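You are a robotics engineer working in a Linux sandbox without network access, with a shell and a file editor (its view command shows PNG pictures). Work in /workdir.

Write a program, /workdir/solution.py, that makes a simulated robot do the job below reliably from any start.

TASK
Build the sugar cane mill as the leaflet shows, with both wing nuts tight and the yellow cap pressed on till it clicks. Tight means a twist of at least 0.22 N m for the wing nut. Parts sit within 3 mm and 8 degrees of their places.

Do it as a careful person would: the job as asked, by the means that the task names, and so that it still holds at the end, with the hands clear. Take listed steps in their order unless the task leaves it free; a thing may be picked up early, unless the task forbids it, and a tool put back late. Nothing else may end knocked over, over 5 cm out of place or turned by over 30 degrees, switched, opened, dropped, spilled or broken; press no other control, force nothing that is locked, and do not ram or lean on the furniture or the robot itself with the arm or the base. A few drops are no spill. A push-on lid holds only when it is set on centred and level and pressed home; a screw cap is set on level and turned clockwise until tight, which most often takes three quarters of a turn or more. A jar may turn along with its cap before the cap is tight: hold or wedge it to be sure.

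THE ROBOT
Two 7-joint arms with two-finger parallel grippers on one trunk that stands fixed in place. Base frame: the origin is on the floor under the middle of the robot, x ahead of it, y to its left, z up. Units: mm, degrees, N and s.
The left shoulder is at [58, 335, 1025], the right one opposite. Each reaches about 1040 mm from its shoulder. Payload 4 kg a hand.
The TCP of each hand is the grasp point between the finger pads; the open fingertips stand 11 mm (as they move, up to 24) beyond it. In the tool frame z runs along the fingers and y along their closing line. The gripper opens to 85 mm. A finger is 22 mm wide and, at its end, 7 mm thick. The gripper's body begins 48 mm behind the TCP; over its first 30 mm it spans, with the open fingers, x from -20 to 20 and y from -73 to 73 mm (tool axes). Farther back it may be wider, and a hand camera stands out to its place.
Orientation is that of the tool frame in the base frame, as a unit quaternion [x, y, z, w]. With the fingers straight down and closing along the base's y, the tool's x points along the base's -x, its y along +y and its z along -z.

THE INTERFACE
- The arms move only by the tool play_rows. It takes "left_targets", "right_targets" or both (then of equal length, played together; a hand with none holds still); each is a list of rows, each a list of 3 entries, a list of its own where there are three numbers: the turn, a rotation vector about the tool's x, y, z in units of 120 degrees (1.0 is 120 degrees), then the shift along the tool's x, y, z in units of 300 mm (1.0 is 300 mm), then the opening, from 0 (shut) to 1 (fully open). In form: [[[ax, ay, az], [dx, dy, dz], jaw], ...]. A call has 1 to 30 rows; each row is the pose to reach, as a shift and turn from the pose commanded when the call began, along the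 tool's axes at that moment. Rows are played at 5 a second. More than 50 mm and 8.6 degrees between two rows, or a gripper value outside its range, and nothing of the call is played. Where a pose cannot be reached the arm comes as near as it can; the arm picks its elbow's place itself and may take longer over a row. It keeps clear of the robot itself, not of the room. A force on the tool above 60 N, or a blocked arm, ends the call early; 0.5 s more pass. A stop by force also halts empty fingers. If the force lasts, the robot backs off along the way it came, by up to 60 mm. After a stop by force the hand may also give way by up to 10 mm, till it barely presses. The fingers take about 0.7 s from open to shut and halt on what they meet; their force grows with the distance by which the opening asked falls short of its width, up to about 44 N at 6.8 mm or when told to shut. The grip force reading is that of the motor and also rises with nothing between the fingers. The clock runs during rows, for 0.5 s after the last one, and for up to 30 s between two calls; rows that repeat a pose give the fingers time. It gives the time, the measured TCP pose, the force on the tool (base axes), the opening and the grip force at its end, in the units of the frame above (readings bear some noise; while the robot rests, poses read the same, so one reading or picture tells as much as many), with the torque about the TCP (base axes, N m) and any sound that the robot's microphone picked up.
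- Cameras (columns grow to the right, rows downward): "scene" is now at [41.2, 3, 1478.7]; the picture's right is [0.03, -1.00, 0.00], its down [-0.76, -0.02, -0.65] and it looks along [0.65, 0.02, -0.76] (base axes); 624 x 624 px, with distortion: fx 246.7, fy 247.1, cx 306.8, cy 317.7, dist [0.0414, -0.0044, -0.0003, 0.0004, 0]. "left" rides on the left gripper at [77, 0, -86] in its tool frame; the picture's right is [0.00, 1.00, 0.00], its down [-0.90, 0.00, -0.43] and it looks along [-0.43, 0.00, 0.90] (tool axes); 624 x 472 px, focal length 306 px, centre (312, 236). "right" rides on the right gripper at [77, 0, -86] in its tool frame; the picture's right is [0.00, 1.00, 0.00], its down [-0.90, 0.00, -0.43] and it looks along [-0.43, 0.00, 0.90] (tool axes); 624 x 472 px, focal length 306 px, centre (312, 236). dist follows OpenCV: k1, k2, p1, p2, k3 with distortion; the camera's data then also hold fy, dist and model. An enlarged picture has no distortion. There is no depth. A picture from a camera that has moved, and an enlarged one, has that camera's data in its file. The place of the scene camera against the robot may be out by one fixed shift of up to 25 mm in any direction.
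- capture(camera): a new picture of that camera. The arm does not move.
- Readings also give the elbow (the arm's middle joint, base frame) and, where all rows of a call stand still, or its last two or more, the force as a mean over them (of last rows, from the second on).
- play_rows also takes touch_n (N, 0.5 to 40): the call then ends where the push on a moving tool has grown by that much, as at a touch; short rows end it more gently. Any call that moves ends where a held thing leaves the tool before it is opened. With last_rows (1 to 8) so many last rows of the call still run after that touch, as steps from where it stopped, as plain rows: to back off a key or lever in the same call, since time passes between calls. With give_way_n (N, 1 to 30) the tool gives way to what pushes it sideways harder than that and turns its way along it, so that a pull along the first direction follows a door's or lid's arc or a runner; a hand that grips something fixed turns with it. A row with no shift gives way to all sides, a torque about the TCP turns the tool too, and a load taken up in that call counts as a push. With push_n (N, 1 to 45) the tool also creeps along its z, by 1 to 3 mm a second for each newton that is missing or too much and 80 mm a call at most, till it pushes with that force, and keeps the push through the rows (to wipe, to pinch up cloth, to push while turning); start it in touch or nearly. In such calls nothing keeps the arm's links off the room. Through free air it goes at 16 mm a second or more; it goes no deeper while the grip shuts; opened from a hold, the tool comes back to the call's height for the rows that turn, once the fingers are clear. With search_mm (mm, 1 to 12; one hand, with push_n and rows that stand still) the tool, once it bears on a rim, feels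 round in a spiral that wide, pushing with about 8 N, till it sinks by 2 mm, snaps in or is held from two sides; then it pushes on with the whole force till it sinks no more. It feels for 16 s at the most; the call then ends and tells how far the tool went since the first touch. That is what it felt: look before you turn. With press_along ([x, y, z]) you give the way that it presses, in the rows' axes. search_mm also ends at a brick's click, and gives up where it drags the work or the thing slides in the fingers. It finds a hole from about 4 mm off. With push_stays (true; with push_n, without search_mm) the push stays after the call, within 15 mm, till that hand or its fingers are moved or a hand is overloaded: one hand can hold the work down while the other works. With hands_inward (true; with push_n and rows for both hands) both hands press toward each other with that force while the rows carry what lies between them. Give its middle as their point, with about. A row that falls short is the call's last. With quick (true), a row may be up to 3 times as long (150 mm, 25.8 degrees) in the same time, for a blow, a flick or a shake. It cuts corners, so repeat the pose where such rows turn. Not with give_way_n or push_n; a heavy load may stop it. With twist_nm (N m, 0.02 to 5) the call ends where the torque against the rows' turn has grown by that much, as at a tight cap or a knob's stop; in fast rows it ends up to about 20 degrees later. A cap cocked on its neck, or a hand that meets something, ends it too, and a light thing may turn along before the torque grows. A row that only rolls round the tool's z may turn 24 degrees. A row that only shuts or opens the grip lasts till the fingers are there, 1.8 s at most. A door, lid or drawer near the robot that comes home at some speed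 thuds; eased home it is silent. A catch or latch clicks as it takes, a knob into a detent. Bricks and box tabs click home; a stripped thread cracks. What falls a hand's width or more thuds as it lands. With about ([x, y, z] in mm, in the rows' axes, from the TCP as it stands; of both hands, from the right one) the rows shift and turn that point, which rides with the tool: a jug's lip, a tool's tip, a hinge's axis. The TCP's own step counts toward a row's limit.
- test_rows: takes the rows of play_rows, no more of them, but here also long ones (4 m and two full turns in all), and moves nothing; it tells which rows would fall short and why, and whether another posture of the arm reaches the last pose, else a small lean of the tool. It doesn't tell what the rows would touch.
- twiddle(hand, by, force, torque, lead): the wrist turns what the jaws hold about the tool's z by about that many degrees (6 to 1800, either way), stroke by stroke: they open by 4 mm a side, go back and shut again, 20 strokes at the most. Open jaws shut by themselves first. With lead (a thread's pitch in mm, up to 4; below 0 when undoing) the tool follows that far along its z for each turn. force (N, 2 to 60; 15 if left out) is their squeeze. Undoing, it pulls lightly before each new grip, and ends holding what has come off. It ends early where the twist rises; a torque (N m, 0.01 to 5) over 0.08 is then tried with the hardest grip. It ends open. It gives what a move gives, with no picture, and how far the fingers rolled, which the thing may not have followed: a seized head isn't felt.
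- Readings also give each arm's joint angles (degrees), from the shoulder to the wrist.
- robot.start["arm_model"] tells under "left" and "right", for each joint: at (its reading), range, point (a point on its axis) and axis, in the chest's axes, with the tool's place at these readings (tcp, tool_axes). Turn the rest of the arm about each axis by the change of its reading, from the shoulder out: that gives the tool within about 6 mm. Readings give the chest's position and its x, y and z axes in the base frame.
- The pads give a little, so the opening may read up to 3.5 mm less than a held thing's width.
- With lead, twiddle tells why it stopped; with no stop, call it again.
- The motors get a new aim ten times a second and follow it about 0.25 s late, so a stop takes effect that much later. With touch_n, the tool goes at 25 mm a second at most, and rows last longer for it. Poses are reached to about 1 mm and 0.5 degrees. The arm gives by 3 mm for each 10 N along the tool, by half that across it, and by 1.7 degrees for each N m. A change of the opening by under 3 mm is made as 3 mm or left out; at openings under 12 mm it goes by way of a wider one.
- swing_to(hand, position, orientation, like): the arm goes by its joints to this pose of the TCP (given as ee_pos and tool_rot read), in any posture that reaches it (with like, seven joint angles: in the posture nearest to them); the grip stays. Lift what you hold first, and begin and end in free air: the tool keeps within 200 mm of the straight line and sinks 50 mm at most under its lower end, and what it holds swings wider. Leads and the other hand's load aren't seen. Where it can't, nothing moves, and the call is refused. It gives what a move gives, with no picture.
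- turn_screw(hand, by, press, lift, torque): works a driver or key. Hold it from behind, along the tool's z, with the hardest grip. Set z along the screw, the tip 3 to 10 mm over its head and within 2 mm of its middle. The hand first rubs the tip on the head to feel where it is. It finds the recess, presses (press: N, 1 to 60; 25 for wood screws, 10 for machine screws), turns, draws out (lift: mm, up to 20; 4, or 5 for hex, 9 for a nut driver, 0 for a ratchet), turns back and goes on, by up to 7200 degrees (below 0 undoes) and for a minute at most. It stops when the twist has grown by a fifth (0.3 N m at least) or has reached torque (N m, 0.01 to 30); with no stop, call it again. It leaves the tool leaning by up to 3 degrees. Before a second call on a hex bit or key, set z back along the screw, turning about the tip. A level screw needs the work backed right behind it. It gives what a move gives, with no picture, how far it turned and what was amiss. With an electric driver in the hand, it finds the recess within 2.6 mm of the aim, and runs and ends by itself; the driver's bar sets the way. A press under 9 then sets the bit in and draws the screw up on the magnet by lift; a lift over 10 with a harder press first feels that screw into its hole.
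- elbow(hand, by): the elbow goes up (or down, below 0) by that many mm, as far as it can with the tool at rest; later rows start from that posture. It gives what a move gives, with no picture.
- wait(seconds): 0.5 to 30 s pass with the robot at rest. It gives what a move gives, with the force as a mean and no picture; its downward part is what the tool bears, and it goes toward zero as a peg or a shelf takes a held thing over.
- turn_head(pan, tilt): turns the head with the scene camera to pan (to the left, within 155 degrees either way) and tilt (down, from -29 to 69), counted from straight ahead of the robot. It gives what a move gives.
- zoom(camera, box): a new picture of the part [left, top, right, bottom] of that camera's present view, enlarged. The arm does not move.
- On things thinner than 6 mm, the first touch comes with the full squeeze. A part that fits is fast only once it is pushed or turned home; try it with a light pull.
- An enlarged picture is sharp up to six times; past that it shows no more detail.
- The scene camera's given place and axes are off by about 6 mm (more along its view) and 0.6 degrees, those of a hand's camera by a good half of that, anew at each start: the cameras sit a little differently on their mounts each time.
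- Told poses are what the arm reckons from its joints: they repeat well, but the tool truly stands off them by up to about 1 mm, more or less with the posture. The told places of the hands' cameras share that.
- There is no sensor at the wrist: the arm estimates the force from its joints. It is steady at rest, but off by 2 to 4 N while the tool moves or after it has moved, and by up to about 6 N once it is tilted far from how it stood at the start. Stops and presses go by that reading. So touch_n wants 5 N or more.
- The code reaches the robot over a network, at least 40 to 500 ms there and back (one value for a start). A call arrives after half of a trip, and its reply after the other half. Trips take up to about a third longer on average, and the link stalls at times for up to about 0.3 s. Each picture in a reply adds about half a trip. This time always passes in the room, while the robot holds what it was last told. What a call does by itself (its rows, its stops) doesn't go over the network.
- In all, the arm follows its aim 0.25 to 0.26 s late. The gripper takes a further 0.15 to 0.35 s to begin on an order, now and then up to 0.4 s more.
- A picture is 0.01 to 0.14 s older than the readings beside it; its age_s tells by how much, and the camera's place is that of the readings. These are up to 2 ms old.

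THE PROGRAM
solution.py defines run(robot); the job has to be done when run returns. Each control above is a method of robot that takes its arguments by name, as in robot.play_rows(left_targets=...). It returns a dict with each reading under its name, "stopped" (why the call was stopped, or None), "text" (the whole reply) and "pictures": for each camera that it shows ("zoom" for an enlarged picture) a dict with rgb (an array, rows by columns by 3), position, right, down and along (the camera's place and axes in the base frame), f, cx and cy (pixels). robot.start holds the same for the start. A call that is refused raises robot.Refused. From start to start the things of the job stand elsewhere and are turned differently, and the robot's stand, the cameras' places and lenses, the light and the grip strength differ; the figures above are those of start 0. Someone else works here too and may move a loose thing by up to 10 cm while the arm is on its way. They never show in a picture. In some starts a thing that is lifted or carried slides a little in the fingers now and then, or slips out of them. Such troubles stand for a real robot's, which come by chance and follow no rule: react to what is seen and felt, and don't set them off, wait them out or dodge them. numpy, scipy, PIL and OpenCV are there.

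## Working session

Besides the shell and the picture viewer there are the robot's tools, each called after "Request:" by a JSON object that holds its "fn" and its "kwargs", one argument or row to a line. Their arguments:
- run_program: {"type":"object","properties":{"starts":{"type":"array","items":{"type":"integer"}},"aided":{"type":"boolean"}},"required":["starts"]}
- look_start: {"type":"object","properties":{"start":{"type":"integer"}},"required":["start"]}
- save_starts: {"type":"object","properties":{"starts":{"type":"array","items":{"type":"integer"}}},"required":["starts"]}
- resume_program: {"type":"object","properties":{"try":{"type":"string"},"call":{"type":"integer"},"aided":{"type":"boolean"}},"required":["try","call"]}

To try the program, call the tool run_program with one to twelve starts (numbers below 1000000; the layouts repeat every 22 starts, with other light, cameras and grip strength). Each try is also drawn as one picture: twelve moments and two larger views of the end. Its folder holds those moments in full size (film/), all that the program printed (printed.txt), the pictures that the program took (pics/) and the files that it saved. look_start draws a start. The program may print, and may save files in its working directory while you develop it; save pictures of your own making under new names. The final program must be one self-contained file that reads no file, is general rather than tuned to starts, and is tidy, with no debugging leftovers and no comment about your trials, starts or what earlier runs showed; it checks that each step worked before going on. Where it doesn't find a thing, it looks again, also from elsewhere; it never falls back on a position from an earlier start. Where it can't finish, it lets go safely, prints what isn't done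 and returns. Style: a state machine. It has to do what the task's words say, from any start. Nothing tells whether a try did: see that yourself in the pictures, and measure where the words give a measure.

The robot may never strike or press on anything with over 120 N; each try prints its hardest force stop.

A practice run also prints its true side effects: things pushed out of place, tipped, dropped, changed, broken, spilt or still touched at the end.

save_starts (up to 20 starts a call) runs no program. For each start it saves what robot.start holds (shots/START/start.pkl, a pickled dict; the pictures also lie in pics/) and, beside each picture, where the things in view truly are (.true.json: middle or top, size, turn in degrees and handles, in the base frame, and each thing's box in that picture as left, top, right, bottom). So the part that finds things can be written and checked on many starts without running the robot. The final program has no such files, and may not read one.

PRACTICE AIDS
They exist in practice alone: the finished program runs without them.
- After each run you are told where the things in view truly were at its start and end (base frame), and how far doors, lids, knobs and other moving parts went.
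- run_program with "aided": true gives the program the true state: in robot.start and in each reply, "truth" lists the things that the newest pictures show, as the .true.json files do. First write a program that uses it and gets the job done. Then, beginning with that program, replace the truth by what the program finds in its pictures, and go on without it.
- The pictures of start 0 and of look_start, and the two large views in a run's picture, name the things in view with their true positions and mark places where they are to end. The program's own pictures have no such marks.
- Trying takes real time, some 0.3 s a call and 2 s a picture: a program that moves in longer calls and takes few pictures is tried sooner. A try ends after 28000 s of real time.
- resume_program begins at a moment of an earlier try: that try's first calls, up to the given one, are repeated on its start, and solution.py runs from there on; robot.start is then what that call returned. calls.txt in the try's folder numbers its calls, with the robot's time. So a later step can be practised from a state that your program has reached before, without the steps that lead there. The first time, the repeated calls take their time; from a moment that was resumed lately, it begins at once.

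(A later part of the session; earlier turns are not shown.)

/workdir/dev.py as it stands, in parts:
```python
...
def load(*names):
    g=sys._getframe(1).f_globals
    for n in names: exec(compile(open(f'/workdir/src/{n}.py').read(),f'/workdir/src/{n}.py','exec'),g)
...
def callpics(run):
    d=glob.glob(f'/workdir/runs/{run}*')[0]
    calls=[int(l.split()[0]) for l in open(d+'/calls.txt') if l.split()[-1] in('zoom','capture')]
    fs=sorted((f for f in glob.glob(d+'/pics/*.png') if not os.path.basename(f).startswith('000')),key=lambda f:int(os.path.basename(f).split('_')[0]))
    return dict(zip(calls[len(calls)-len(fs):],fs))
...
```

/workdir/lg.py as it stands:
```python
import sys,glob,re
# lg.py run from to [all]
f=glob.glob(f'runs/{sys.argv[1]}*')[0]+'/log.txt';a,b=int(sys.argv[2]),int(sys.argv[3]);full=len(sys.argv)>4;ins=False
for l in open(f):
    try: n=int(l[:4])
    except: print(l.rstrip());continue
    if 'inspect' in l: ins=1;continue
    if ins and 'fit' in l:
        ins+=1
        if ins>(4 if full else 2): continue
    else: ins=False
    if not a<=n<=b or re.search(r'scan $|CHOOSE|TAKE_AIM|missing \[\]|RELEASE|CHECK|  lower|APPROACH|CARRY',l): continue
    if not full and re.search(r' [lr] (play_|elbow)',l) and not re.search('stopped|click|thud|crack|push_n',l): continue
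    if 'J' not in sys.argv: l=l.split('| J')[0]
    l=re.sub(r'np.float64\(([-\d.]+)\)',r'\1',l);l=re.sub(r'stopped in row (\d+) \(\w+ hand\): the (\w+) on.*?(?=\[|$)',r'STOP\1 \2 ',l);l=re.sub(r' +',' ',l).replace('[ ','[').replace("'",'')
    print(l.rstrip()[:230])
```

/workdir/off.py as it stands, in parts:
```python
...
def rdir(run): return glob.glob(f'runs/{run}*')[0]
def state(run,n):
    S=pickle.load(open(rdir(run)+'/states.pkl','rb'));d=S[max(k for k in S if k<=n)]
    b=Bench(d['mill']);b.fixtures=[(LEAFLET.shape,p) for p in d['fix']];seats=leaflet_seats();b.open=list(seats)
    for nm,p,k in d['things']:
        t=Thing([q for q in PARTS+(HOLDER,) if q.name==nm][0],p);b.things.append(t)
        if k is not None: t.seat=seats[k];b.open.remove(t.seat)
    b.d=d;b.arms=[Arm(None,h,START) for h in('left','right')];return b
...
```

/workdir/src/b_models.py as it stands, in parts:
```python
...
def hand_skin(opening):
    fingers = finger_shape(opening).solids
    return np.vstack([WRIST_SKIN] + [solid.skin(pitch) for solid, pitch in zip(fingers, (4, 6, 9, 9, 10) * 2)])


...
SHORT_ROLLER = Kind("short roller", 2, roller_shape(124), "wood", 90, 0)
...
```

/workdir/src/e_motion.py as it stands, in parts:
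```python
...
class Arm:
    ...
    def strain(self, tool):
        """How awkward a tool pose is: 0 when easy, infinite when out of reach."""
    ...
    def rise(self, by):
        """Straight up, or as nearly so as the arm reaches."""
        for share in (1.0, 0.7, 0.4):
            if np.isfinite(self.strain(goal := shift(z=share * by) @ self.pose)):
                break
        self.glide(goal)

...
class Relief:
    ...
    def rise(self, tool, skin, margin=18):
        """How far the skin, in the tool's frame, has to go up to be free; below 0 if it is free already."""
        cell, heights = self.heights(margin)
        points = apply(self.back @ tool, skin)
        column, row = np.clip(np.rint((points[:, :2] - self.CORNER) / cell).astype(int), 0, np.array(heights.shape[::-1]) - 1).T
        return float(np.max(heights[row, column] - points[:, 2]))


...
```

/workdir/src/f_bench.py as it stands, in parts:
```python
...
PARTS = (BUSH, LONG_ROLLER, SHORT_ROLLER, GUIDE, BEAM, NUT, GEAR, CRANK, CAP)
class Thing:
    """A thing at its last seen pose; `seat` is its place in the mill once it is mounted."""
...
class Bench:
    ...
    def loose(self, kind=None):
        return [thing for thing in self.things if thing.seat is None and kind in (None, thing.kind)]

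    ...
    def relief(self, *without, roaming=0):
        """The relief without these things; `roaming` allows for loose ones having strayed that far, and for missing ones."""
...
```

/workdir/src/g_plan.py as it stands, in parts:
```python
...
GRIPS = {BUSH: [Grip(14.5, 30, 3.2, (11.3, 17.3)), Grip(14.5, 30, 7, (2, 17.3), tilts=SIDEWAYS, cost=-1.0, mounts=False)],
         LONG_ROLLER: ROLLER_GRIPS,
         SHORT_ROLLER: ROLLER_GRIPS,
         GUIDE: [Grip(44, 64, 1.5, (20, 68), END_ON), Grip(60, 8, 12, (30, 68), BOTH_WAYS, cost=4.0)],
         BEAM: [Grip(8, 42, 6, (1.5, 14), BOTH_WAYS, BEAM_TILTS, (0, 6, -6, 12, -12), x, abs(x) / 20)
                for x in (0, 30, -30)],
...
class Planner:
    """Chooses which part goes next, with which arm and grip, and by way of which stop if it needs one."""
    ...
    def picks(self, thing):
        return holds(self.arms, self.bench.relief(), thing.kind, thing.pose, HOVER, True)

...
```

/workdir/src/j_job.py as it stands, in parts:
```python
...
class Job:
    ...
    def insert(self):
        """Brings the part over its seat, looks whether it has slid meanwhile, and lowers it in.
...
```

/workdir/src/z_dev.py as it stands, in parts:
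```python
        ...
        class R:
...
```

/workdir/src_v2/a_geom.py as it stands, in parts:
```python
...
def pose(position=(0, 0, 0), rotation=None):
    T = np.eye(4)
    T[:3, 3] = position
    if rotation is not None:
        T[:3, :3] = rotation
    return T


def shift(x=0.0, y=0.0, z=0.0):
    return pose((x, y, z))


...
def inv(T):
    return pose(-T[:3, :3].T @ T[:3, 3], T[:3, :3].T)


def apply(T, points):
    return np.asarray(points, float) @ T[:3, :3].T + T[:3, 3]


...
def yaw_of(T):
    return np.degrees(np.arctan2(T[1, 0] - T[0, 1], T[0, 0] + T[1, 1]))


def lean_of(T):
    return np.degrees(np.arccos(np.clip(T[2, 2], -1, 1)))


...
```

View /tmp/a.png

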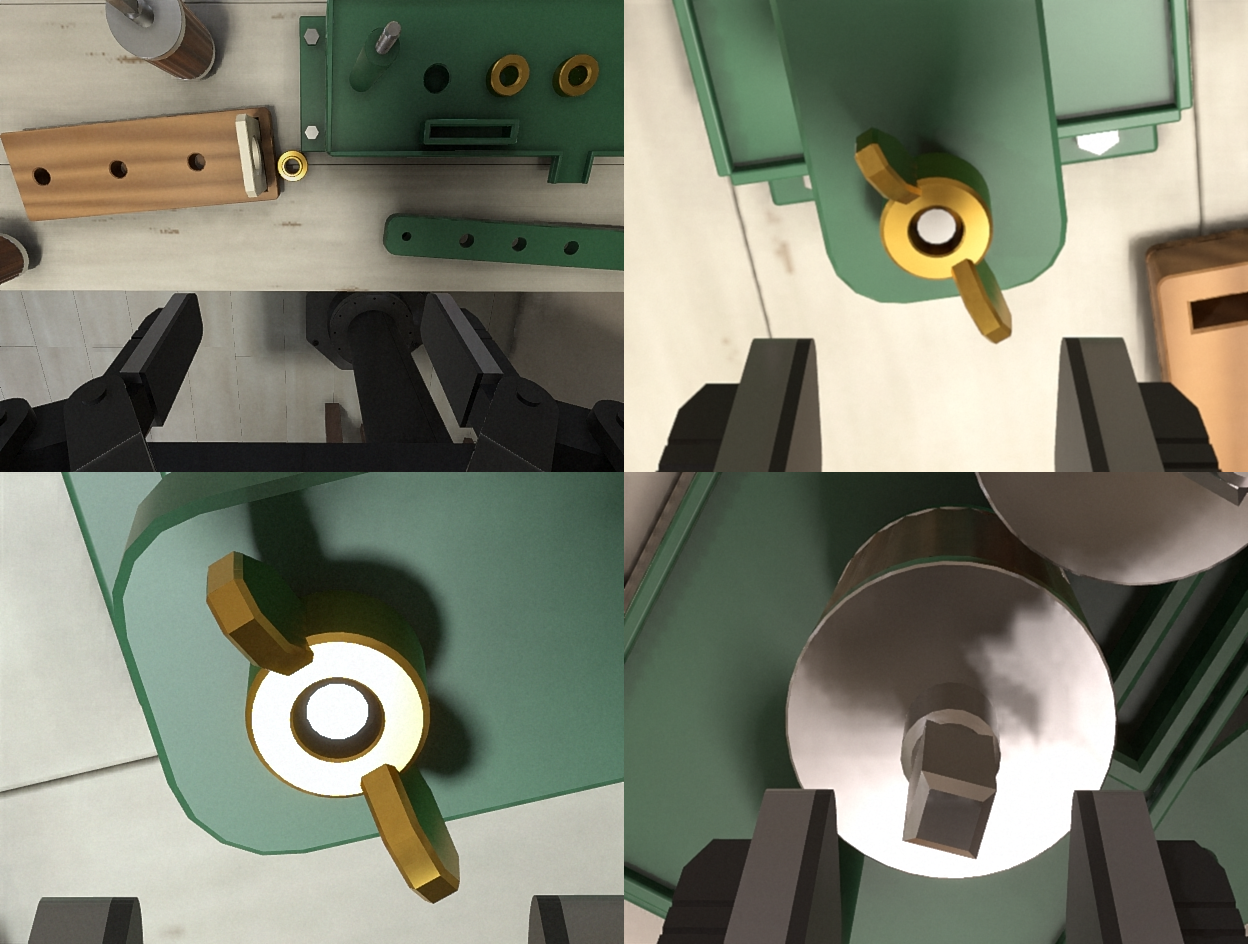

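```bash
cd /workdir && sed -n 1,262p src/b_models.py
```

```text
# ------------------------------------------------------------------ the gripper

FULL_OPENING = 85.0
CAMERA_MOUNT = pose((77.3, 0.0, -86.6), np.array([[0, 1, 0], [-0.9026, 0, -0.4305], [-0.4305, 0, 0.9026]]).T)


def fingertip(opening):
    """How far the fingertips stand beyond the TCP; they swing on a parallelogram."""
    return np.sqrt(57.5 ** 2 - (opening / 2 - 5.7) ** 2) - 33.0


def pad_shape(opening):
    """The finger pads, whose edges show the hand's camera where it sits."""
    shape, tip = Shape(0.7), fingertip(opening)
    a = np.radians([0, 30, 60, 90])
    corner = np.c_[6.5 + 4.5 * np.cos(a), tip - 4.5 + 4.5 * np.sin(a)]
    outline = np.r_[[[11, tip - 37.6]], corner, corner[::-1] * [-1, 1], [[-11, tip - 37.6]]]
    for side in (-1, 1):
        face, seam, back = (np.insert(outline, 1, side * (opening / 2 + y), axis=1) for y in (0.1, 1.7, 6.8))
        shape.loop(face)
        for a, b in ((back[0], back[1]), (seam[0], seam[1]), (seam[0], seam[-1]), (face[0], back[0]), (face[3], back[3])):
            shape.line(a, b)
        shape.block(np.r_[face, back])
        shape.block(corners(-7.5, 7.5, side * (opening / 2 + 1.6), side * (opening / 2 + 25), tip - 70, tip - 36.6))
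        shape.block(corners(-19.5, 19.5, side * (opening / 2 - 3), side * (opening / 2 + 25), tip - 70, tip - 50))
    return shape


@functools.lru_cache(maxsize=None)
def finger_shape(opening):
    shape, half, tip = Shape(1.0), opening / 2, fingertip(opening)
    for side in (-1, 1):
        for boxes in ([(x, half, half + 6.7, tip - 38, tip - back) for x, back in ((6.5, 0), (9.7, 1.3), (11, 4.5))],
                      [(7.5, half + 5, half + 13.5, tip - 40, tip - 6.5)],
                      [(13.5, half + 1, half + 32, tip - 58, tip - 46), (9, half + 6, half + 14, tip - 34, tip - 33)],
                      [(19.5, half + 0.5, half + 15, tip - 52, tip - 37), (19.5, 6, 20, -85, -75)],
                      [(13.5, half + 18, half + 32, tip - 58, tip - 44), (13.5, 50, 68, -88, -74)]):
            shape.block(np.vstack([corners(-x, x, side * y0, side * y1, z0, z1) for x, y0, y1, z0, z1 in boxes]))
    return shape


def wrist_shape():
    """The palm, the cameras and the last links of the arm."""
    shape = Shape(1.0)
    shape.block(np.r_[corners(-20, 20, -24, 24, -52, -48), at_height(circle(40, 12), -90), at_height(circle(44, 12), -150)])
    shape.block(corners(-58, -28, -22, 22, -128, -72))
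    shape.block(np.r_[corners(62, 102, -17, 17, -118, -72), corners(35, 36, -6, 6, -125, -105)])
    shape.block(corners(0, 92, -50, 50, -195, -142))
    shape.block(np.r_[at_height(circle(46, 12), -150), at_height(circle(58, 12), -360)])
    return shape


WRIST = wrist_shape()
PALM = Shape(1.0)
PALM.solids = WRIST.solids[:1]
WRIST_SKIN = np.vstack([solid.skin(pitch) for solid, pitch in zip(WRIST.solids, (10, 12, 10, 18, 25))])


@functools.lru_cache(maxsize=None)
def hand_skin(opening):
    fingers = finger_shape(opening).solids
    return np.vstack([WRIST_SKIN] + [solid.skin(pitch) for solid, pitch in zip(fingers, (4, 6, 9, 9, 10) * 2)])


# ------------------------------------------------------------------ the kit
# The mill's frame: the origin is the middle hole of the deck, x points to the back, y to the left.

DECK, USUAL_DECK = 40.0, 760.0
SHAFTS = (0.0, 54.0, -54.0)
POSTS = (116.0, -116.0)
SLOT, SLOT_RIM = (-42.0, 27.0), 13.8
BEAM_SEAT, BEAM_TOP, STUD_TOP, PITCH = 80.0, 96.0, 105.0, 1.25
HOLDER_HOLES, HOLDER_SLOT = (-97.3, -22.6, 52.0), shift(110, 0, 4) @ turn("z", 90)


def base_shape():
    shape = Shape(1.0, "green")
    shape.block(corners(-60.2, 60.2, -143, 143, -DECK, 0))
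    shape.block(corners(-58, 58, -168, 168, -DECK, -DECK + 9))
    shape.block(corners(-84, -60, -85, -55, -3, 0))
    for y in SHAFTS:
        shape.ring(11.5, 0, shift(0, y))
        shape.ring(10.3, -1.2, shift(0, y), sunk=1.2)
    for y in POSTS:
        shape.pitch, shape.colour = 2.5, "green"
        shape.lathe([(10, 0), (10, BEAM_SEAT - 0.5), (9.5, BEAM_SEAT)], 0, y, rings=[0, 2])
        shape.pitch, shape.colour = 1.0, None
        shape.lathe([(4, BEAM_SEAT), (4, STUD_TOP - 1), (3, STUD_TOP)], 0, y)
    shape.pitch, shape.colour = 2.5, "green"
    shape.prism(rectangle(-9.5, 9.5, -38, 38) + SLOT, 0, SLOT_RIM)
    shape.loop(at_height(rectangle(-6, 6, -34.1, 34.1) + SLOT, SLOT_RIM))
    shape.loop(at_height(rectangle(-4.5, 4.5, -32.5, 32.5) + SLOT, SLOT_RIM - 1.4), sunk=1.5)
    shape.pitch = 9.0
    for rim in ((57.2, 60.2, -140, 140), (-57.2, 57.2, 140, 143), (-57.2, 57.2, -143, -140), (-60.2, -57.2, -55, 140),
                (-60.2, -57.2, -140, -85), (-84, -57.2, -58, -55), (-84, -57.2, -85, -82)):
        shape.prism(rectangle(*rim), 0, 5.3)
    return shape


def bush_shape():
    shape = Shape(0.7, "brass")
    shape.lathe([(9.3, 0), (10, 0.7), (10, 10)], rings=[0, 1])
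    shape.lathe([(14.3, 10), (15, 10.7), (15, 18.3), (14.3, 19)])
    shape.ring(8.85, 19)
    shape.ring(7.35, 17.5, sunk=1.5)
    shape.ring(7.35, 0)
    return shape


def roller_shape(square_top, pin=0.0):
    shape = Shape(1.0)
    shape.lathe([(5.2, 0), (7, 1.8), (7, 15.6)], rings=[0, 1])
    shape.pitch = 2.0
    shape.lathe([(24.6, 15.6), (25, 16), (25, 21.6)], rings=[1, 2])
    shape.lathe([(25, 80.6), (25, 86.2), (24.6, 86.6)])
    shape.colour = "wood"
    shape.lathe([(25, 21.6), (25, 80.6)], rings=[])
    shape.pitch, shape.colour = 0.7, None
    shape.lathe([(7, 86.6), (7, 101.35), (5.65, 102.7)])
    shape.prism(square(4.65), 102.7, square_top, above=1.35)
    if pin:
        shape.lathe([(3.3, square_top), (3.3, square_top + pin - 1), (2.3, square_top + pin)])
    return shape


def guide_shape():
    shape = Shape(1.5, "pale")
    outline = np.array([[-31, 0], [31, 0], [32, 1.4], [32, 62.1], [26, 70], [-26, 70], [-32, 62.1], [-32, 1.4]])
    shape.prism(outline, -4, 4, 0.7, 0.7, place=turn("x", 90))
    for side in (-1, 1):
        shape.ring(17.4, side * 4, shift(z=42) @ turn("x", 90))
        shape.ring(15.9, side * 2.5, shift(z=42) @ turn("x", 90), sunk=1.5)
    return shape


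def beam_shape():
    shape = Shape(3.0, "green")
    shape.prism(rounded(136, 21, 11), 0, 16, 1.2, 1.2)
    shape.pitch = 1.0
    for x in SHAFTS + POSTS:
        for z in (0, 16):
            shape.ring(7.6 if x in SHAFTS else 4.7, z, shift(x))
    return shape


def nut_shape():
    shape = Shape(0.6, "brass")
    shape.lathe([(8.35, 0), (9, 0.65), (9, 11.35), (8.35, 12)])
    shape.ring(4.35, 12)
    shape.ring(4.35, 0)
    wing = np.array([[6, 2.9], [15, 5], [20, 12], [19.5, 18], [16, 20], [6, 12.2]])
    for angle in (0, 180):
        shape.prism(wing, -2.05, 2.05, 0.65, 0.65, place=turn("z", angle) @ turn("x", 90))
    return shape


def gear_shape():
    shape = Shape(0.9, "red")
    tooth = np.array([[21.95, -4.1], [26.8, -3.1], [30.4, -1.6], [30.4, 1.6], [26.8, 3.1], [21.95, 4.1]])
    spins = [turn("z", 30 * k)[:2, :2].T for k in range(12)]
    rooted = tooth - np.outer([2, 0, 0, 0, 0, 2], [1, 0])
    core = np.vstack([tooth[[0, -1]] @ spin for spin in spins])
    shape.prism(np.vstack([tooth @ spin for spin in spins]), 0, 10, 0.8, 0.8,
                pieces=[rooted @ spin for spin in spins] + [core])
    shape.lathe([(13, 10), (13, 21.3), (12.3, 22)])
    shape.pitch = 0.3
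    shape.loop(at_height(square(5.1), 22))
    shape.loop(at_height(square(6.2), 0))
    return shape


def crank_shape():
    shape = Shape(0.9, "black")
    shape.lathe([(12.3, 0), (13, 0.7), (13, 15.3), (12.3, 16)])
    shape.loop(at_height(square(5.15), 16))
    shape.loop(at_height(square(6.5), 0))
    shape.pitch = 1.8
    shape.prism(np.array([[10.5, -7.5], [94, -7.5], [98, -3.5], [98, 3.5], [94, 7.5], [10.5, 7.5]]), 4, 12, 0.7, 0.7)
    shape.colour = "wood"
    shape.lathe([(7.5, 12), (11, 55), (9.1, 69), (8.1, 70)], 88, 0, rings=[0, 3])
    shape.colour = None
    shape.block(np.vstack([at_height(circle(7, 6) + [88, 0], z) for z in (0, 4)]))
    return shape


def cap_shape():
    shape = Shape(0.7, "brass")
    shape.lathe([(11.3, 0), (12, 0.7), (12, 10), (12, 14), (9, 17)])
    shape.ring(5.2, 0)
    shape.ring(3.7, 1.5, sunk=1.5)
    return shape


def holder_shape():
    shape = Shape(3.0, "wood")
    shape.prism(rounded(125, 42, 4.6), 0, 22, above=1.0)
    shape.pitch = 1.0
    for x in HOLDER_HOLES:
        shape.ring(7.8, 22, shift(x))
    return shape


def leaflet_shape():
    shape = Shape(6.0)
    leaning = shift(z=3.7) @ turn("z", -90) @ turn("x", 60)
    shape.loop(apply(leaning, at_height(rectangle(-210, 210, 0, 300), 0)))
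    for low in range(0, 300, 30):
        shape.block(apply(leaning, corners(-210, 210, low, low + 30, -3, 0)))
    return shape


def resting_poses(shape, period):
    """The ways in which a shape can lie on the level z = 0, the upright one first."""
    hull = Solid(shape.hull_points())
    centre = np.average([solid.centre for solid in shape.solids], 0, [solid.volume for solid in shape.solids])
    found = {0: np.eye(4)}
    for *normal, offset in hull.planes:
        normal = np.array(normal)
        foot = centre - (normal @ centre + offset) * normal
        rim = hull.planes[hull.planes[:, :3] @ normal < 0.9999]
        slack = -(rim[:, :3] @ foot + rim[:, 3]) / np.linalg.norm(np.cross(rim[:, :3], normal), axis=1).clip(1e-6)
        lean = np.degrees(np.arccos(np.clip(-normal[2], -1, 1)))
        side = bearing(normal) if period and 3 < lean < 177 else 0.0
        if slack.min() > (0.06 if period else 0.04) * np.linalg.norm(centre - foot) and lean > 3:
            key = round(lean / 12), round(side % (period or 360) / 20) % round((period or 360) / 20)
            found.setdefault(key, shift(z=-offset) @ turn("y", lean) @ turn("z", -side))
    return list(found.values())


class Kind:
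    """A kind of thing.  It repeats every `period` degrees about its z (0: round), its outline every `outline`."""

    def __init__(self, name, count, shape, colour, period, outline=None, may_fall=True):
        self.name, self.count, self.shape, self.colour, self.period = name, count, shape, colour, period
        self.outline = period if outline is None else outline
        self.rests = resting_poses(shape, self.outline) if may_fall else [np.eye(4)]
        self.hull = Solid(shape.hull_points())
        low, high = self.hull.points.min(0), self.hull.points.max(0)
        self.middle, self.radius, self.height = (low + high) / 2, np.linalg.norm(high - low) / 2, high[2]
        coloured = [solid for solid in shape.solids if solid.colour == colour]
        self.patch = 0.1 * sum(solid.volume for solid in coloured) ** (2 / 3) + 60
        self.centre = np.average([solid.centre for solid in coloured], 0, [solid.volume for solid in coloured])

    def skin(self):
        return self.shape.skin(6.0)


BASE = Kind("base", 1, base_shape(), "green", 360, may_fall=False)
BUSH = Kind("bush", 3, bush_shape(), "brass", 0)
LONG_ROLLER = Kind("long roller", 1, roller_shape(142.2, 10), "wood", 90, 0)
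SHORT_ROLLER = Kind("short roller", 2, roller_shape(124), "wood", 90, 0)
GUIDE = Kind("cane guide", 1, guide_shape(), "pale", 180)
BEAM = Kind("top beam", 1, beam_shape(), "green", 180)
NUT = Kind("wing nut", 2, nut_shape(), "brass", 180)
GEAR = Kind("gear", 3, gear_shape(), "red", 90, 30)
CRANK = Kind("crank", 1, crank_shape(), "black", 360)
CAP = Kind("cap", 1, cap_shape(), "brass", 0)
HOLDER = Kind("holder", 1, holder_shape(), "wood", 360, 180, may_fall=False)
LEAFLET = Kind("leaflet", 1, leaflet_shape(), None, 360, may_fall=False)
```

```bash
cd /workdir && python lg.py 025_start3 262 292 | cut -c1-170 | grep -v '^[0-9 .]* fit' ; python lg.py 025_start3 352 365 | cut -c1-170; echo; python lg.py 025_start12 394 412 | cut -c1-170| grep -v '^[0-9 .]* fit'; echo;  python lg.py 025_start11 146 165 | cut -c1-170| grep -v '^[0-9 .]* fit'; python lg.py 025_start11 186 192 | cut -c1-170
```

```text
 263 653.2 plan wing nut [517.8 481.8 730.6] lean0 left w 18 tilt 0 roll 0 open 34 cost-2.9 seat [0. 116. 96.] cpu0.2
 263 653.2 GRASP wing nut
 268 665.9 l play_ 19 [618.7 125.2 907.9] w30.0 F [-0.9 0.4 0.3] Tz0.06 thud, thud
 268 665.9 setback the held thing left the tool (TEST)
 268 665.9 LOSE
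 268 665.9 forget
 268 665.9 forgot wing nut [619.5 124.9 891.4]
 269 667.2 plan wing nut [619.5 124.9 891.4] lean0 left w 18 tilt 0 roll 0 open 34 cost-2.9 seat [0. 116. 96.] cpu0.0
 269 667.2 RECOVER
 272 670.2 plan wing nut [502.1 83.3 730.6] lean0 left w 18 tilt 0 roll 0 open 34 cost-0.1 seat [0. 116. 96.] cpu0.4
 275 679.1 plan wing nut [501. 83.7 730.6] lean0 left w 18 tilt 0 roll 0 open 34 cost-2.1 seat [0. 116. 96.] cpu0.2
 275 679.1 GRASP wing nut
 282 693.5 INSERT wing nut
 287 699.4 l play_ 5 {touch_n: 9.0} [641.2 105. 889.8] w18.1 F [0. 1. 1.3] Tz0.20 stopped in row 5 (left hand): TOUCH
 287 699.4 -> 7.51
 287 699.4 SCREW
 288 704.4 REGRIP
 292 713.7 SCREW
 354 910.1 fit wing nut 0.75 609 [-0.1 -0.3 -0. -0. -0. 33.4]
 354 910.1 fit wing nut 0.77 610 [0. -0.1 -0.7 -0.4 0. 33.4]
 354 910.1 forget
 354 910.1 forgot wing nut [501.4 117.2 729.6]
 354 910.1 setback no wing nut was found where a hand can take it
 354 910.1 RECOVER
 357 916.6 forget
 357 916.6 forgot wing nut [500.5 117.5 729.6]
 357 916.6 setback no wing nut was found where a hand can take it
 357 916.6 RECOVER
 360 921.6 forget
 360 921.6 forgot wing nut [500.5 117.7 729.6]
 360 921.6 setback no wing nut was found where a hand can take it
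 360 921.6 RECOVER
 363 926.5 forget
 363 926.5 forgot wing nut [500.5 117.4 729.6]
 363 926.5 setback no wing nut was found where a hand can take it
 363 926.5 FINISH

 396 1038.8 setback the held thing left the tool (TEST)
 396 1038.8 LOSE
 396 1038.8 forget
 396 1038.8 forgot wing nut [502.5 289.7 782.6]
 397 1039.7 plan wing nut [502.5 289.7 782.6] lean0 left w 18 tilt 0 roll 0 open 34 cost-2.6 seat [-0. 116. 96.] cpu0.0
 397 1039.7 RECOVER
 400 1043.1 plan wing nut [727.8 121.8 730. ] lean0 left w 18 tilt 0 roll 0 open 29 cost2.9 seat [-0. 116. 96.] cpu0.4
 403 1050.9 plan wing nut [727.1 121.6 730. ] lean0 left w 18 tilt 0 roll 0 open 29 cost0.8 seat [-0. 116. 96.] cpu0.2
 403 1050.9 GRASP wing nut
 410 1064.6 INSERT wing nut

 148 396.6 setback the held thing left the tool (TEST)
 148 396.6 LOSE
 148 396.6 forget
 148 396.6 forgot short roller [740.4 60. 836.9]
 149 397.9 plan short roller [740.4 60. 836.9] lean1 left w 14 tilt 20 roll 0 open 30 cost-1.0 seat [0. -54. -6.6] cpu0.0
 149 397.9 RECOVER
 152 400.8 plan long roller [712.2 310. 798.9] lean0 left w 14 tilt 10 roll 0 open 30 cost1.8 seat [-0. 0. -6.6] cpu1.6
 155 408.1 plan long roller [713.7 311.1 798.9] lean0 left w 14 tilt 10 roll 0 open 30 cost-0.2 seat [-0. 0. -6.6] cpu0.5
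 155 408.1 GRASP long roller
 162 420.6 INSERT long roller
 188 459.9 fit short roller 0.66 602 [1.4 -0.9 -0. 0. -0. -0.7]
 188 459.9 fit short roller 0.81 604 [0.5 -0.3 -1.2 0.1 0.3 -0.7]
 188 459.9 forget
 188 459.9 forgot short roller [855.4 31.2 747.7]
 188 459.9 setback no short roller was found where a hand can take it
 188 459.9 RECOVER
 191 465.5 forget
 191 465.5 forgot short roller [854.5 31.4 747.7]
 191 465.5 setback no short roller was found where a hand can take it
 191 465.5 RECOVER
```

```bash
cd /workdir && cat p1.py | head -60; cat > p5.py <<'E'
from off import *
import sys,time,collections
def setup(run,n):
    b=state(run,n)
    for a,h in zip(b.arms,b.d['homes']): a.pose=h;a.parked=True
    return b
if __name__=='__main__':
  for run,n in(('025_start3',300),('025_start12',420),('025_start11',160),('025_start13',90)):
    S=pickle.load(open(rdir(run)+'/states.pkl','rb'));n=max(S);b=setup(run,n)
    if not any(t.kind is b.open[0].kind or t.kind is b.open[1].kind for t in b.loose()):
        for nm,p in b.d['lost']: b.things.append(Thing([q for q in PARTS if q.name==nm][0],p))
    P=Planner(b.arms,b);seats=[s for s in b.open if s.step==b.open[0].step]
    for t in b.loose():
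        if t.kind in [s.kind for s in seats]:
            pk=P.picks(t);print(run,t.kind.name,apply(inv(b.mill),t.middle),'lean',round(lean_of(t.pose)),'picks',len(pk),collections.Counter((h.grip.width,h.tilt) for h in pk),'rests',[round(lean_of(r)) for r in t.kind.rests])
E
python p5.py
```

```text
from sv import *
load('f_bench','g_plan')
import time
def layout(k):
    s=pickle.load(open(f'shots/{k}/start.pkl','rb'));truth={}
    for f in glob.glob(f'shots/{k}/pics/*.true.json'):
        for t in json.load(open(f))['things']: truth[(t['name'],tuple(t['centre']))]=t
    v=View(s['pictures']['scene']);g=v.ground(v.pixels,740);r=np.hypot(g[...,0],g[...,1]);near=(r<1000)&(r>400)&(g[...,0]>100)
    cal=pickle.load(open('cal.pkl','rb'));c=[m for d,(m,_) in cal.items() if d.endswith(f'start{k}')]
    if c: b=c[0]
    else:
        maps={c:m*near for c,m in colour_maps(v,near).items()}
        b=max([m for p,a in blobs(v,maps['green'],760,4000)[:4] for m in match(v,maps,BASE,np.eye(4),p,760,90)],key=lambda r:r[0])[1]
        if abs(wrap(yaw_of(b)-bearing(b[:3,3])))>90: b=slide(v,maps,BASE,spun(BASE,b,180),30)[1]
        # remove the camera's shift by the gears
        gs=[t['centre'] for t in truth.values() if 'gear' in t['name']];bl=[v.ground(p,728) for p,a in blobs(v,maps['red'],728,800)]
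        off=[min((np.array(q)-x for x in bl),key=np.linalg.norm) for q in gs];off=np.median([o for o in off if np.linalg.norm(o)<50],0)
        b=shift(640,round((b[1,3]+off[1]+10)/50)*50-10,760.5)@turn('z',45*round(yaw_of(b)/45))
    B=Bench(shift(*b[:2,3],760.5)@turn('z',yaw_of(b)));B.fixtures=[(LEAFLET.shape,B.mill@shift(235,0,-DECK))]
    for d,l in pickle.load(open('leaf.pkl','rb')).items():
        if d.endswith(f'start{k}'): B.fixtures=[(LEAFLET.shape,shift(z=-3.7)@l)]
    for t in truth.values():
        kd,p=true_pose(t);B.things.append(Thing(kd,p))
    if HOLDER in B.missing():
        g=B.loose(GUIDE)[0].pose;B.things.append(Thing(HOLDER,shift(*g[:2,3],720)@turn('z',wrap(yaw_of(g)-yaw_of(b),180)+yaw_of(b)-90)@shift(-110)))
    return B,[Arm(None,h,s) for h in('left','right')]
if __name__=='__main__':
  for k in map(int,sys.argv[1:]):
    t0=time.time();B,arms=layout(k);P=Planner(arms,B);seats=leaflet_seats();out=[]
    while seats:
        now=[s for s in seats if s.step==seats[0].step];th=[t for t in B.loose() if t.kind in[s.kind for s in now]]
        p=P.plan(th,now)
        if p and not p.seat: out.append(f'[{p.arm.side[0]}{p.pick.tilt},{p.pick.grip.width} ({p.cost:.0f})->{apply(inv(B.mill),p.goal[:3,3])[:2].round()}]');p.thing.pose=p.goal;continue
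        if p: out.append(f"{p.thing.kind.name.split()[-1][:3]}:{p.arm.side[0]}{p.pick.tilt}{'r%d'%p.pick.roll if p.pick.roll else ''}"+(f'({p.cost:.0f})' if p.cost>4 else ''));t,s=p.thing,p.seat
        else:
            s=now[0];t=([t for t in th if t.kind is s.kind]or[Thing(s.kind,np.eye(4))])[0];out.append(f'FAIL-{s.kind.name}{t.middle.round() if t in th else "?"}p{len(P.picks(t))}')
            if t not in B.things: B.things.append(t)
        t.seat=s;t.pose=B.mill@s.pose;seats.remove(s)
    print(k,B.mill[:2,3].round(),' '.join(out),round(time.time()-t0))
025_start3 wing nut [-139.97  129.58  -31.02] lean 90 picks 0 Counter() rests [0, 90, 90, 90, 90, 131, 180]
025_start12 wing nut [-141.98  250.21  -31.02] lean 90 picks 0 Counter() rests [0, 90, 90, 90, 90, 131, 180]
025_start11 short roller [214.08  92.47 -15.08] lean 90 picks 0 Counter() rests [0, 90, 180]
025_start13 bush [-70.83 175.19 -30.5 ] lean 180 picks 0 Counter() rests [0, 90, 64, 180]
```

```bash
cd /workdir && cat > /tmp/t2.py <<'E'
import sys;sys.path.insert(0,'/workdir')
from p5 import *
for d in sorted(glob.glob('runs/02[25]*')):
    try: S=pickle.load(open(d+'/states.pkl','rb'))
    except: continue
    s=S[min(S)];f=inv(s['mill'])@s['fix'][0];print(d[5:],f[:3,3].round(),round(yaw_of(f)),end=' | ')
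run='025_start11';S=pickle.load(open(rdir(run)+'/states.pkl','rb'));b=setup(run,max(S))
p=b.d['lost'][0][1] if b.d['lost'] else None
t=b.loose(SHORT_ROLLER)[0] if b.loose(SHORT_ROLLER) else Thing(SHORT_ROLLER,p)
if t not in b.things: b.things.append(t)
print();print(t.pose.round(2));R=b.relief()
for g in GRIPS[t.kind][:4]:
    res=[]
    for w in g.ways:
        tool=t.pose@g.tool(*w)
        if tool[2,2]>.05 or abs(tool[2,1])>.52: continue
        st=min(a.strain(tool)+a.strain(shift(z=55)@tool) for a in b.arms)
        res.append((round(R.rise(tool,hand_skin(g.width+6),0),1),round(st,1),w))
    print(g.width,sorted(r for r in res if r[1]<1e9)[:5],sorted(res)[:2])
cp=callpics(run);cv2.imwrite('/tmp/a.png',np.hstack([cv2.imread(cp[191]),cv2.imread(callpics('025_start3')[357])]))
E
python /tmp/t2.py
```

```text
022_start10 [217. -82. -39.] -15 | 022_start11 [230. -22. -39.] -1 | 022_start14 [216. -48. -39.] 1 | 022_start16 [204. -73. -38.] -1 | 022_start2 [245. -77. -39.] -5 | 022_start3 [247.  40. -39.] 3 | 022_start5 [238.  21. -38.] 11 | 022_start6 [215.  80. -39.] -1 | 025_start11 [230. -21. -39.] -1 | 025_start12 [227. -22. -39.] -11 | 025_start13 [261. -33. -39.] 6 | 025_start2 [245. -77. -39.] -5 | 025_start3 [247.  40. -39.] 3 | 025_start6 [215.  80. -39.] -1 | 
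[[ -0.     1.    -0.02 856.02]
 [  0.    -0.02  -1.    93.41]
 [ -1.    -0.    -0.   747.73]
 [  0.     0.     0.     1.  ]]
14 [(63.9, np.float64(6.5), (30, 30, 0))] [(25.1, inf, (-20, 210, 0)), (35.2, inf, (-20, 195, 0))]
50 [(51.7, np.float64(1.6), (90, 30, 0)), (51.7, np.float64(3.4), (-90, 210, 0)), (52.9, np.float64(0.5), (105, 30, 0)), (52.9, np.float64(0.7), (-105, 210, 0)), (52.9, np.float64(2.1), (-75, 210, 0))] [(42.7, inf, (-90, 195, 0)), (42.7, inf, (90, 15, 0))]
50 [(47.5, np.float64(2.4), (90, 30, 0)), (47.5, np.float64(4.2), (-90, 210, 0)), (48.3, np.float64(2.0), (75, 30, 0)), (48.7, np.float64(1.1), (-75, 210, 0)), (50.4, np.float64(0.5), (105, 30, 0))] [(39.8, inf, (-90, 195, 0)), (39.8, inf, (90, 15, 0))]
50 [(47.5, np.float64(0.7), (90, 30, 0)), (47.5, np.float64(2.3), (-90, 210, 0)), (48.3, np.float64(0.6), (-105, 210, 0)), (48.3, np.float64(4.6), (75, 30, 0)), (48.7, np.float64(0.6), (105, 30, 0))] [(39.8, inf, (-90, 195, 0)), (39.8, inf, (90, 15, 0))]
```

View /tmp/a.png

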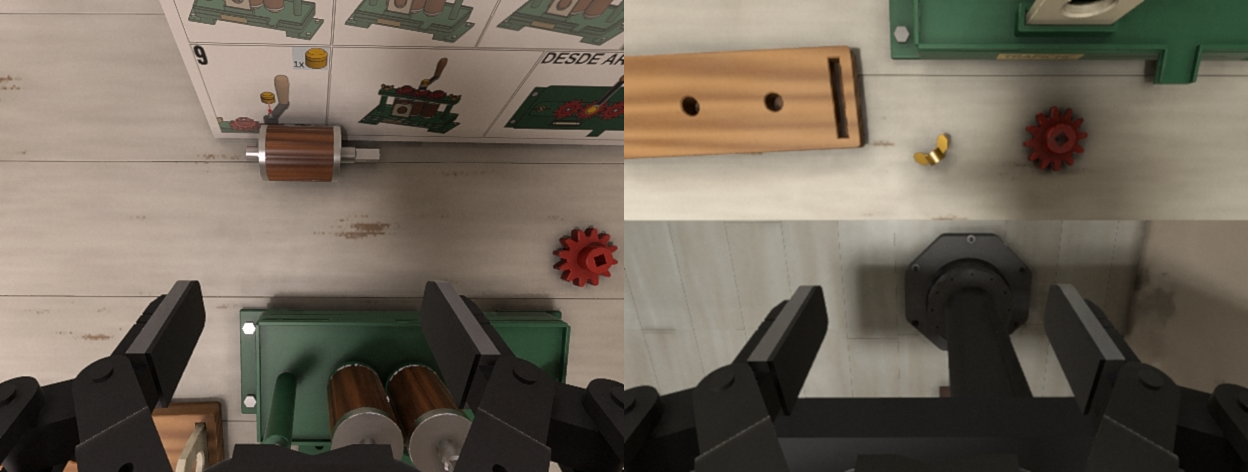

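```bash
cd /workdir && python lg.py 025_start6 58 135 | cut -c1-150 | grep -v 'inspect\| fit bush 0.[0-4]' | head -60; echo; python lg.py 025_start2 178 264 | cut -c1-150 | grep -v 'fit.* 0\.[0-4]' | head -70
```

```text
 58 156.9 fit bush 0.79 477 [-1.2 -0.1 0. -0. -0. 0.1]
 59 161.0 setback the held thing left the tool (TEST)
 59 161.0 LOSE
 59 161.0 forget
 59 161.0 forgot bush [546.6 -258.3 799.3]
 60 162.5 plan bush [546.6 -258.3 799.3] lean0 right w 30 tilt 0 roll 0 open 46 cost0.3 seat [0. 54. -10.] cpu0.0
 60 162.5 RECOVER
 63 166.8 plan bush [546.4 -315.7 731.4] lean0 right w 30 tilt 10 roll 0 open 46 cost1.7 seat [0. -54. -10.] cpu0.8
 66 174.2 fit bush 0.52 305 [-0.7 -1.7 -0. -0. 0. 0. ]
 66 174.2 plan bush [550. -320. 731.4] lean0 right w 30 tilt 10 roll 0 open 46 cost0.2 seat [0. -54. -10.] cpu0.5
 66 174.2 GRASP bush
 71 186.5 setback the fingers did not get hold of the bush
 71 186.5 plan bush [711.8 133.9 731.4] lean0 right w 30 tilt 20 roll 0 open 46 cost3.1 seat [0. 54. -10.] cpu1.0
 74 193.5 fit bush 0.85 480 [-0. -0. -0. -0. 0. 0.]
 74 193.5 plan bush [712. 135.4 731.4] lean0 right w 30 tilt 20 roll 0 open 46 cost1.2 seat [0. 54. -10.] cpu0.4
 74 193.5 GRASP bush
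 78 203.4 fit bush 0.79 464 [-1.3 -0.4 0. -0. 0. 0.1]
 81 211.2 fit bush 0.66 464 [0. -0. -0.2 0. 0. 0.8]
 81 211.2 fit bush 0.97 463 [0.8 0.1 -2.2 -1. -1.4 -0. ]
 82 211.2 fit site 0.80 900 [-0.5 0.6 -0. 0. 0. 0. ]
 82 211.2 INSERT bush
 85 216.8 fit bush 0.96 463 [-0. -0. -0. -0. -0. -0.]
 87 220.4 -> 0.82
 89 226.9 r play_ 28 {touch_n: 40.0} [636.5 -208.7 785.5] w30.0 F [-1.1 -0.6 1.2] Tz0.23 stopped in row 23 (right hand): TOUCH
 92 230.1 fit bush 0.86 480 [0.8 -0.2 0. -0. 0. -0.4]
 92 230.1 fit bush 0.96 471 [0.4 -1.1 0.1 -2.7 1.3 0. ]
 92 230.1 PRESS_HOME
 95 238.2 r play_ 6 {touch_n: 8.0} [634.1 -216.9 793.4] w0.0 F [-2.2 2. 1.6] Tz0.09 stopped in row 6 (right hand): TOUCH
 97 244.0 r play_ 28 {touch_n: 40.0} [634.9 -217.2 792.6] w0.0 F [-4.1 0.5 1.9] Tz0.09 stopped in row 20 (right hand): TOUCH
 100 246.8 fit bush 0.91 488 [1. -0.6 -0. 0. -0. 0.5]
 100 246.8 fit bush 0.96 488 [0.9 -0.4 -0.5 0.8 -0.2 -0. ]
 100 246.8 plan bush [550. -320. 731.4] lean0 right w 30 tilt 10 roll 0 open 46 cost2.2 seat [0. -54. -10.] cpu0.3
 103 254.0 fit bush 0.73 228 [-0.1 0.4 -0. 0. -0. 0. ]
 103 254.0 plan bush [549.9 -319.7 731.4] lean0 right w 30 tilt 10 roll 0 open 46 cost0.2 seat [0. -54. -10.] cpu0.3
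 103 254.0 GRASP bush
 108 266.8 setback the fingers did not get hold of the bush
 108 266.8 plan bush [549.9 -319.7 731.4] lean0 right w 30 tilt 10 roll 0 open 46 cost3.2 seat [0. -54. -10.] cpu0.4
 111 269.8 fit bush 0.73 229 [-0.1 -0.1 -0. -0. 0. 0. ]
 111 269.8 plan bush [549.8 -319.7 731.4] lean0 right w 30 tilt 10 roll 0 open 46 cost3.2 seat [0. -54. -10.] cpu0.4
 111 269.8 GRASP bush
 116 282.2 setback the fingers did not get hold of the bush
 116 282.2 plan bush [549.8 -319.7 731.4] lean0 right w 30 tilt 0 roll 0 open 46 cost4.8 seat [0. -54. -10.] cpu0.4
 121 294.0 fit bush 0.60 487 [0. 0. -0. -0. -0. 0.]
 121 294.0 plan bush [544.9 -317.2 731.4] lean180 right w 30 tilt 150 roll 0 open 41 cost11.3 STOP [-6.7 -256.7 -25. ] cpu20.2
 121 294.0 EXAMINE
 131 335.1 forget
 131 335.1 forgot bush [544.9 -317.2 731.4]
 131 335.1 admit
 131 335.1 admit [(bush, 0.83, 1374), (wing nut, 0.59, 1247), (cap, 0.57, 1034), (bush, 0.84, 1377), (wing nut, 0.56, 1345), (cap, 0.66, 787)] (array(
 131 335.1 truth brass bush [1.4 1. -1.6] [30.0, 30.0, 19.0]
 131 335.1 plan bush [545.6 -317. 731.6] lean180 right w 30 tilt 150 roll 0 open 38 cost14.1 STOP [-6.7 -256.7 -25. ] cpu18.1
 131 335.1 GRASP bush

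 182 588.4 l play_ 6 {touch_n: 9.0} [577.5 445.2 818. ] w49.6 F [2.2 2.5 -0.1] Tz-0.83 stopped in row 4 (left hand): TOUCH
 182 588.4 -> 14.3
 182 588.4 INSERT long roller
 187 596.0 -> -1.76
 190 600.5 fit long roller 0.57 517 [3.1 -3.9 -0. -0. 0. 1.9]
 190 600.5 fit long roller 0.76 526 [1.9 -3.4 -2.1 -0.4 -0.1 1.3]
 190 600.5 setback the long roller does not sit in its place
 190 600.5 plan short roller [733.8 40. 782.8] lean0 left w 14 tilt 20 roll 0 open 30 cost1.3 seat [0. 54. -6.6] cpu1.7
 194 615.8 plan short roller [735. 39.5 782.8] lean0 left w 14 tilt 20 roll 0 open 30 cost-0.7 seat [0. 54. -6.6] cpu0.7
 194 615.8 GRASP short roller
 198 626.3 fit short roller 0.75 509 [0.7 -0.2 0. 0. -0.2 -1.2]
 201 631.7 fit site 0.65 900 [0.5 -0.2 -0. 0. -0. -0. ]
 201 631.7 INSERT short roller
 204 638.2 fit short roller 0.78 510 [-0. 0. 0. 0. -0. -0.]
 206 643.0 -> -0.25
 209 647.0 plan short roller [808. 468.8 782.8] lean0 left w 14 tilt 20 roll 0 open 30 cost1.6 seat [0. -54. -6.6] cpu0.9
 212 654.9 plan short roller [808.2 469.3 782.8] lean0 left w 14 tilt 20 roll 0 open 30 cost-0.4 seat [0. -54. -6.6] cpu0.4
 212 654.9 GRASP short roller
 216 664.5 fit short roller 0.80 516 [-0.1 -0.1 0. -0.3 -0. 0.6]
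 219 671.9 fit site 0.84 702 [0.2 -0.1 -0. -0. -0. -0. ]
 219 671.9 INSERT short roller
 224 682.5 -> 0.04
 227 686.6 fit short roller 0.79 588 [0.4 -0.6 -1.1 -0.4 -0.7 0.6]
 227 686.6 plan long roller [587.6 434.3 801.2] lean0 left w 14 tilt 0 roll 0 open 30 cost2.2 seat [0. 0. -6.6] cpu0.5
 230 694.8 fit long roller 0.80 768 [-0. 0. -0. 0. -0. -0.]
 230 694.8 plan long roller [587.8 435. 801.2] lean0 left w 14 tilt 0 roll 0 open 30 cost0.2 seat [0. 0. -6.6] cpu0.5
 230 694.8 GRASP long roller
 235 712.1 setback the held thing left the tool (TEST)
 235 712.1 LOSE
 235 712.1 forget
 235 712.1 forgot long roller [590.7 39.3 866.7]
 236 713.8 l play_ 1 [591.8 39.9 904.8] w23.2 F [0.1 -0.8 -0.6] Tz0.01 thud
 236 713.8 plan long roller [590.7 39.3 866.7] lean0 left w 14 tilt 0 roll 0 open 30 cost0.2 seat [0. 0. -6.6] cpu0.0
 236 713.8 RECOVER
 239 717.5 missing [long roller] cpu1.2
 242 723.5 missing [long roller] cpu1.5
 242 723.5 admit
 242 723.5 admit [] None
 245 730.6 missing [long roller] cpu1.1
 245 730.6 admit
 245 730.6 admit [(long roller, 0.48, 543)] None
 245 730.6 truth cane guide [-18.4 -14.6 15. ] [64.0, 8.0, 70.0]
 245 730.6 admit
 245 730.6 admit [(long roller, 0.57, 1809)] None
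 245 730.6 truth brass bush [43.4 -2.3 7.1] [30.0, 30.0, 19.0]
 249 767.3 missing [long roller] cpu2.3
 249 767.3 missing [long roller] cpu2.3
 249 767.3 admit
 249 767.3 admit [] None
 252 779.9 missing [long roller] cpu2.9
 252 779.9 admit
 252 779.9 admit [] None
 255 788.0 missing [long roller] cpu2.3
 255 788.0 admit
 255 788.0 admit [(long roller, 0.51, 1819)] None
 255 788.0 truth cane guide [-1.2 9. 3.7] [64.0, 8.0, 70.0]
 258 823.8 missing [long roller] cpu1.5
 258 823.8 admit
 258 823.8 admit [(long roller, 0.89, 143)] None
 258 823.8 truth cane guide [-8.5 -37.7 79.2] [64.0, 8.0, 70.0]
 261 858.5 missing [long roller] cpu1.9
 261 858.5 admit
 261 858.5 admit [(long roller, 0.64, 119)] None
 261 858.5 truth wooden roller holder [-9.3 53.5 19.1] [250.0, 84.0, 22.0]
 264 894.0 missing [long roller] cpu1.6
 264 894.0 admit
 264 894.0 admit [(long roller, 0.66, 402)] (array([590.4, 317.8, 687.7]), 30)
 264 894.0 truth cane guide [-1.4 -15.8 71.3] [64.0, 8.0, 70.0]
 264 894.0 forget
 264 894.0 forgot long roller [590.4 317.8 687.7]
```

```bash
cd /workdir && sed -n 1,135p src/a_geom.py
```

```text
"""Builds the table-top sugar cane mill of the leaflet with two arms.

Every part has a small CAD model.  Parts are found by colour, measured by fitting the
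models' edges to pictures, and put in place under force control.  Units: mm, degrees, N.
"""
import contextlib
import functools
import itertools
import math

import cv2
import numpy as np
from scipy.ndimage import gaussian_filter1d
from scipy.optimize import least_squares
from scipy.spatial import ConvexHull
from scipy.spatial.transform import Rotation

# ------------------------------------------------------------------ poses

UP = np.array([0.0, 0.0, 1.0])


def unit(v):
    return v / np.linalg.norm(v, axis=-1, keepdims=True)


def wrap(angle, period=360.0):
    return (angle + period / 2) % period - period / 2


def pose(position=(0, 0, 0), rotation=None):
    T = np.eye(4)
    T[:3, 3] = position
    if rotation is not None:
        T[:3, :3] = rotation
    return T


def shift(x=0.0, y=0.0, z=0.0):
    return pose((x, y, z))


def turn(axis, angle):
    i, j = {"x": (1, 2), "y": (2, 0), "z": (0, 1)}[axis]
    T = np.eye(4)
    T[i, i] = T[j, j] = np.cos(np.radians(angle))
    T[j, i] = np.sin(np.radians(angle))
    T[i, j] = -T[j, i]
    return T


def inv(T):
    return pose(-T[:3, :3].T @ T[:3, 3], T[:3, :3].T)


def apply(T, points):
    return np.asarray(points, float) @ T[:3, :3].T + T[:3, 3]


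def from_twist(twist):
    """The pose of [shift in mm, rotation vector in degrees]."""
    return pose(twist[:3], Rotation.from_rotvec(twist[3:], degrees=True).as_matrix())


def to_twist(T):
    return np.r_[T[:3, 3], Rotation.from_matrix(T[:3, :3]).as_rotvec(degrees=True)]


def yaw_of(T):
    return np.degrees(np.arctan2(T[1, 0] - T[0, 1], T[0, 0] + T[1, 1]))


def lean_of(T):
    return np.degrees(np.arccos(np.clip(T[2, 2], -1, 1)))


def bearing(v):
    return np.degrees(np.arctan2(v[1], v[0]))


def apart(A, B):
    """The distance and the angle between two poses."""
    twist = to_twist(inv(A) @ B)
    return np.linalg.norm(twist[:3]), np.linalg.norm(twist[3:])


def swivel(T, point, angle):
    """The pose turned about the vertical through a point."""
    return pose(point) @ turn("z", angle) @ pose(-np.asarray(point)) @ T


def between(A, B, share):
    return A @ from_twist(share * to_twist(inv(A) @ B))


def hand_pose(position, heading=0.0, tilt=0.0, roll=0.0):
    """Fingers down, the camera on the side of `heading`, the fingers leaning that way by `tilt`."""
    return pose(position) @ turn("z", heading) @ turn("y", -tilt) @ turn("x", 180 + roll)


# ------------------------------------------------------------------ shapes

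def circle(radius, count=40):
    a = np.linspace(0, 2 * np.pi, count, endpoint=False)
    return radius * np.c_[np.cos(a), np.sin(a)]


def rectangle(x0, x1, y0, y1):
    return np.array([[x0, y0], [x1, y0], [x1, y1], [x0, y1]], float)


def square(half):
    return rectangle(-half, half, -half, half)


def rounded(half_x, half_y, radius):
    a = np.radians(np.linspace(0, 90, 5))
    arc = np.c_[half_x - radius + radius * np.cos(a), half_y - radius + radius * np.sin(a)]
    half = np.r_[arc, arc[::-1] * [-1, 1]]
    return np.r_[half, -half]


def inset(polygon, by):
    """An anticlockwise polygon with its sides moved inward."""
    along = unit(np.roll(polygon, -1, 0) - polygon)
    after = np.c_[-along[:, 1], along[:, 0]]
    before = np.roll(after, 1, 0)
    return polygon + by * (before + after) / (1 + np.sum(before * after, 1))[:, None]


def at_height(polygon, z):
    return np.c_[polygon, np.full(len(polygon), float(z))]


def corners(x0, x1, y0, y1, z0, z1):
```

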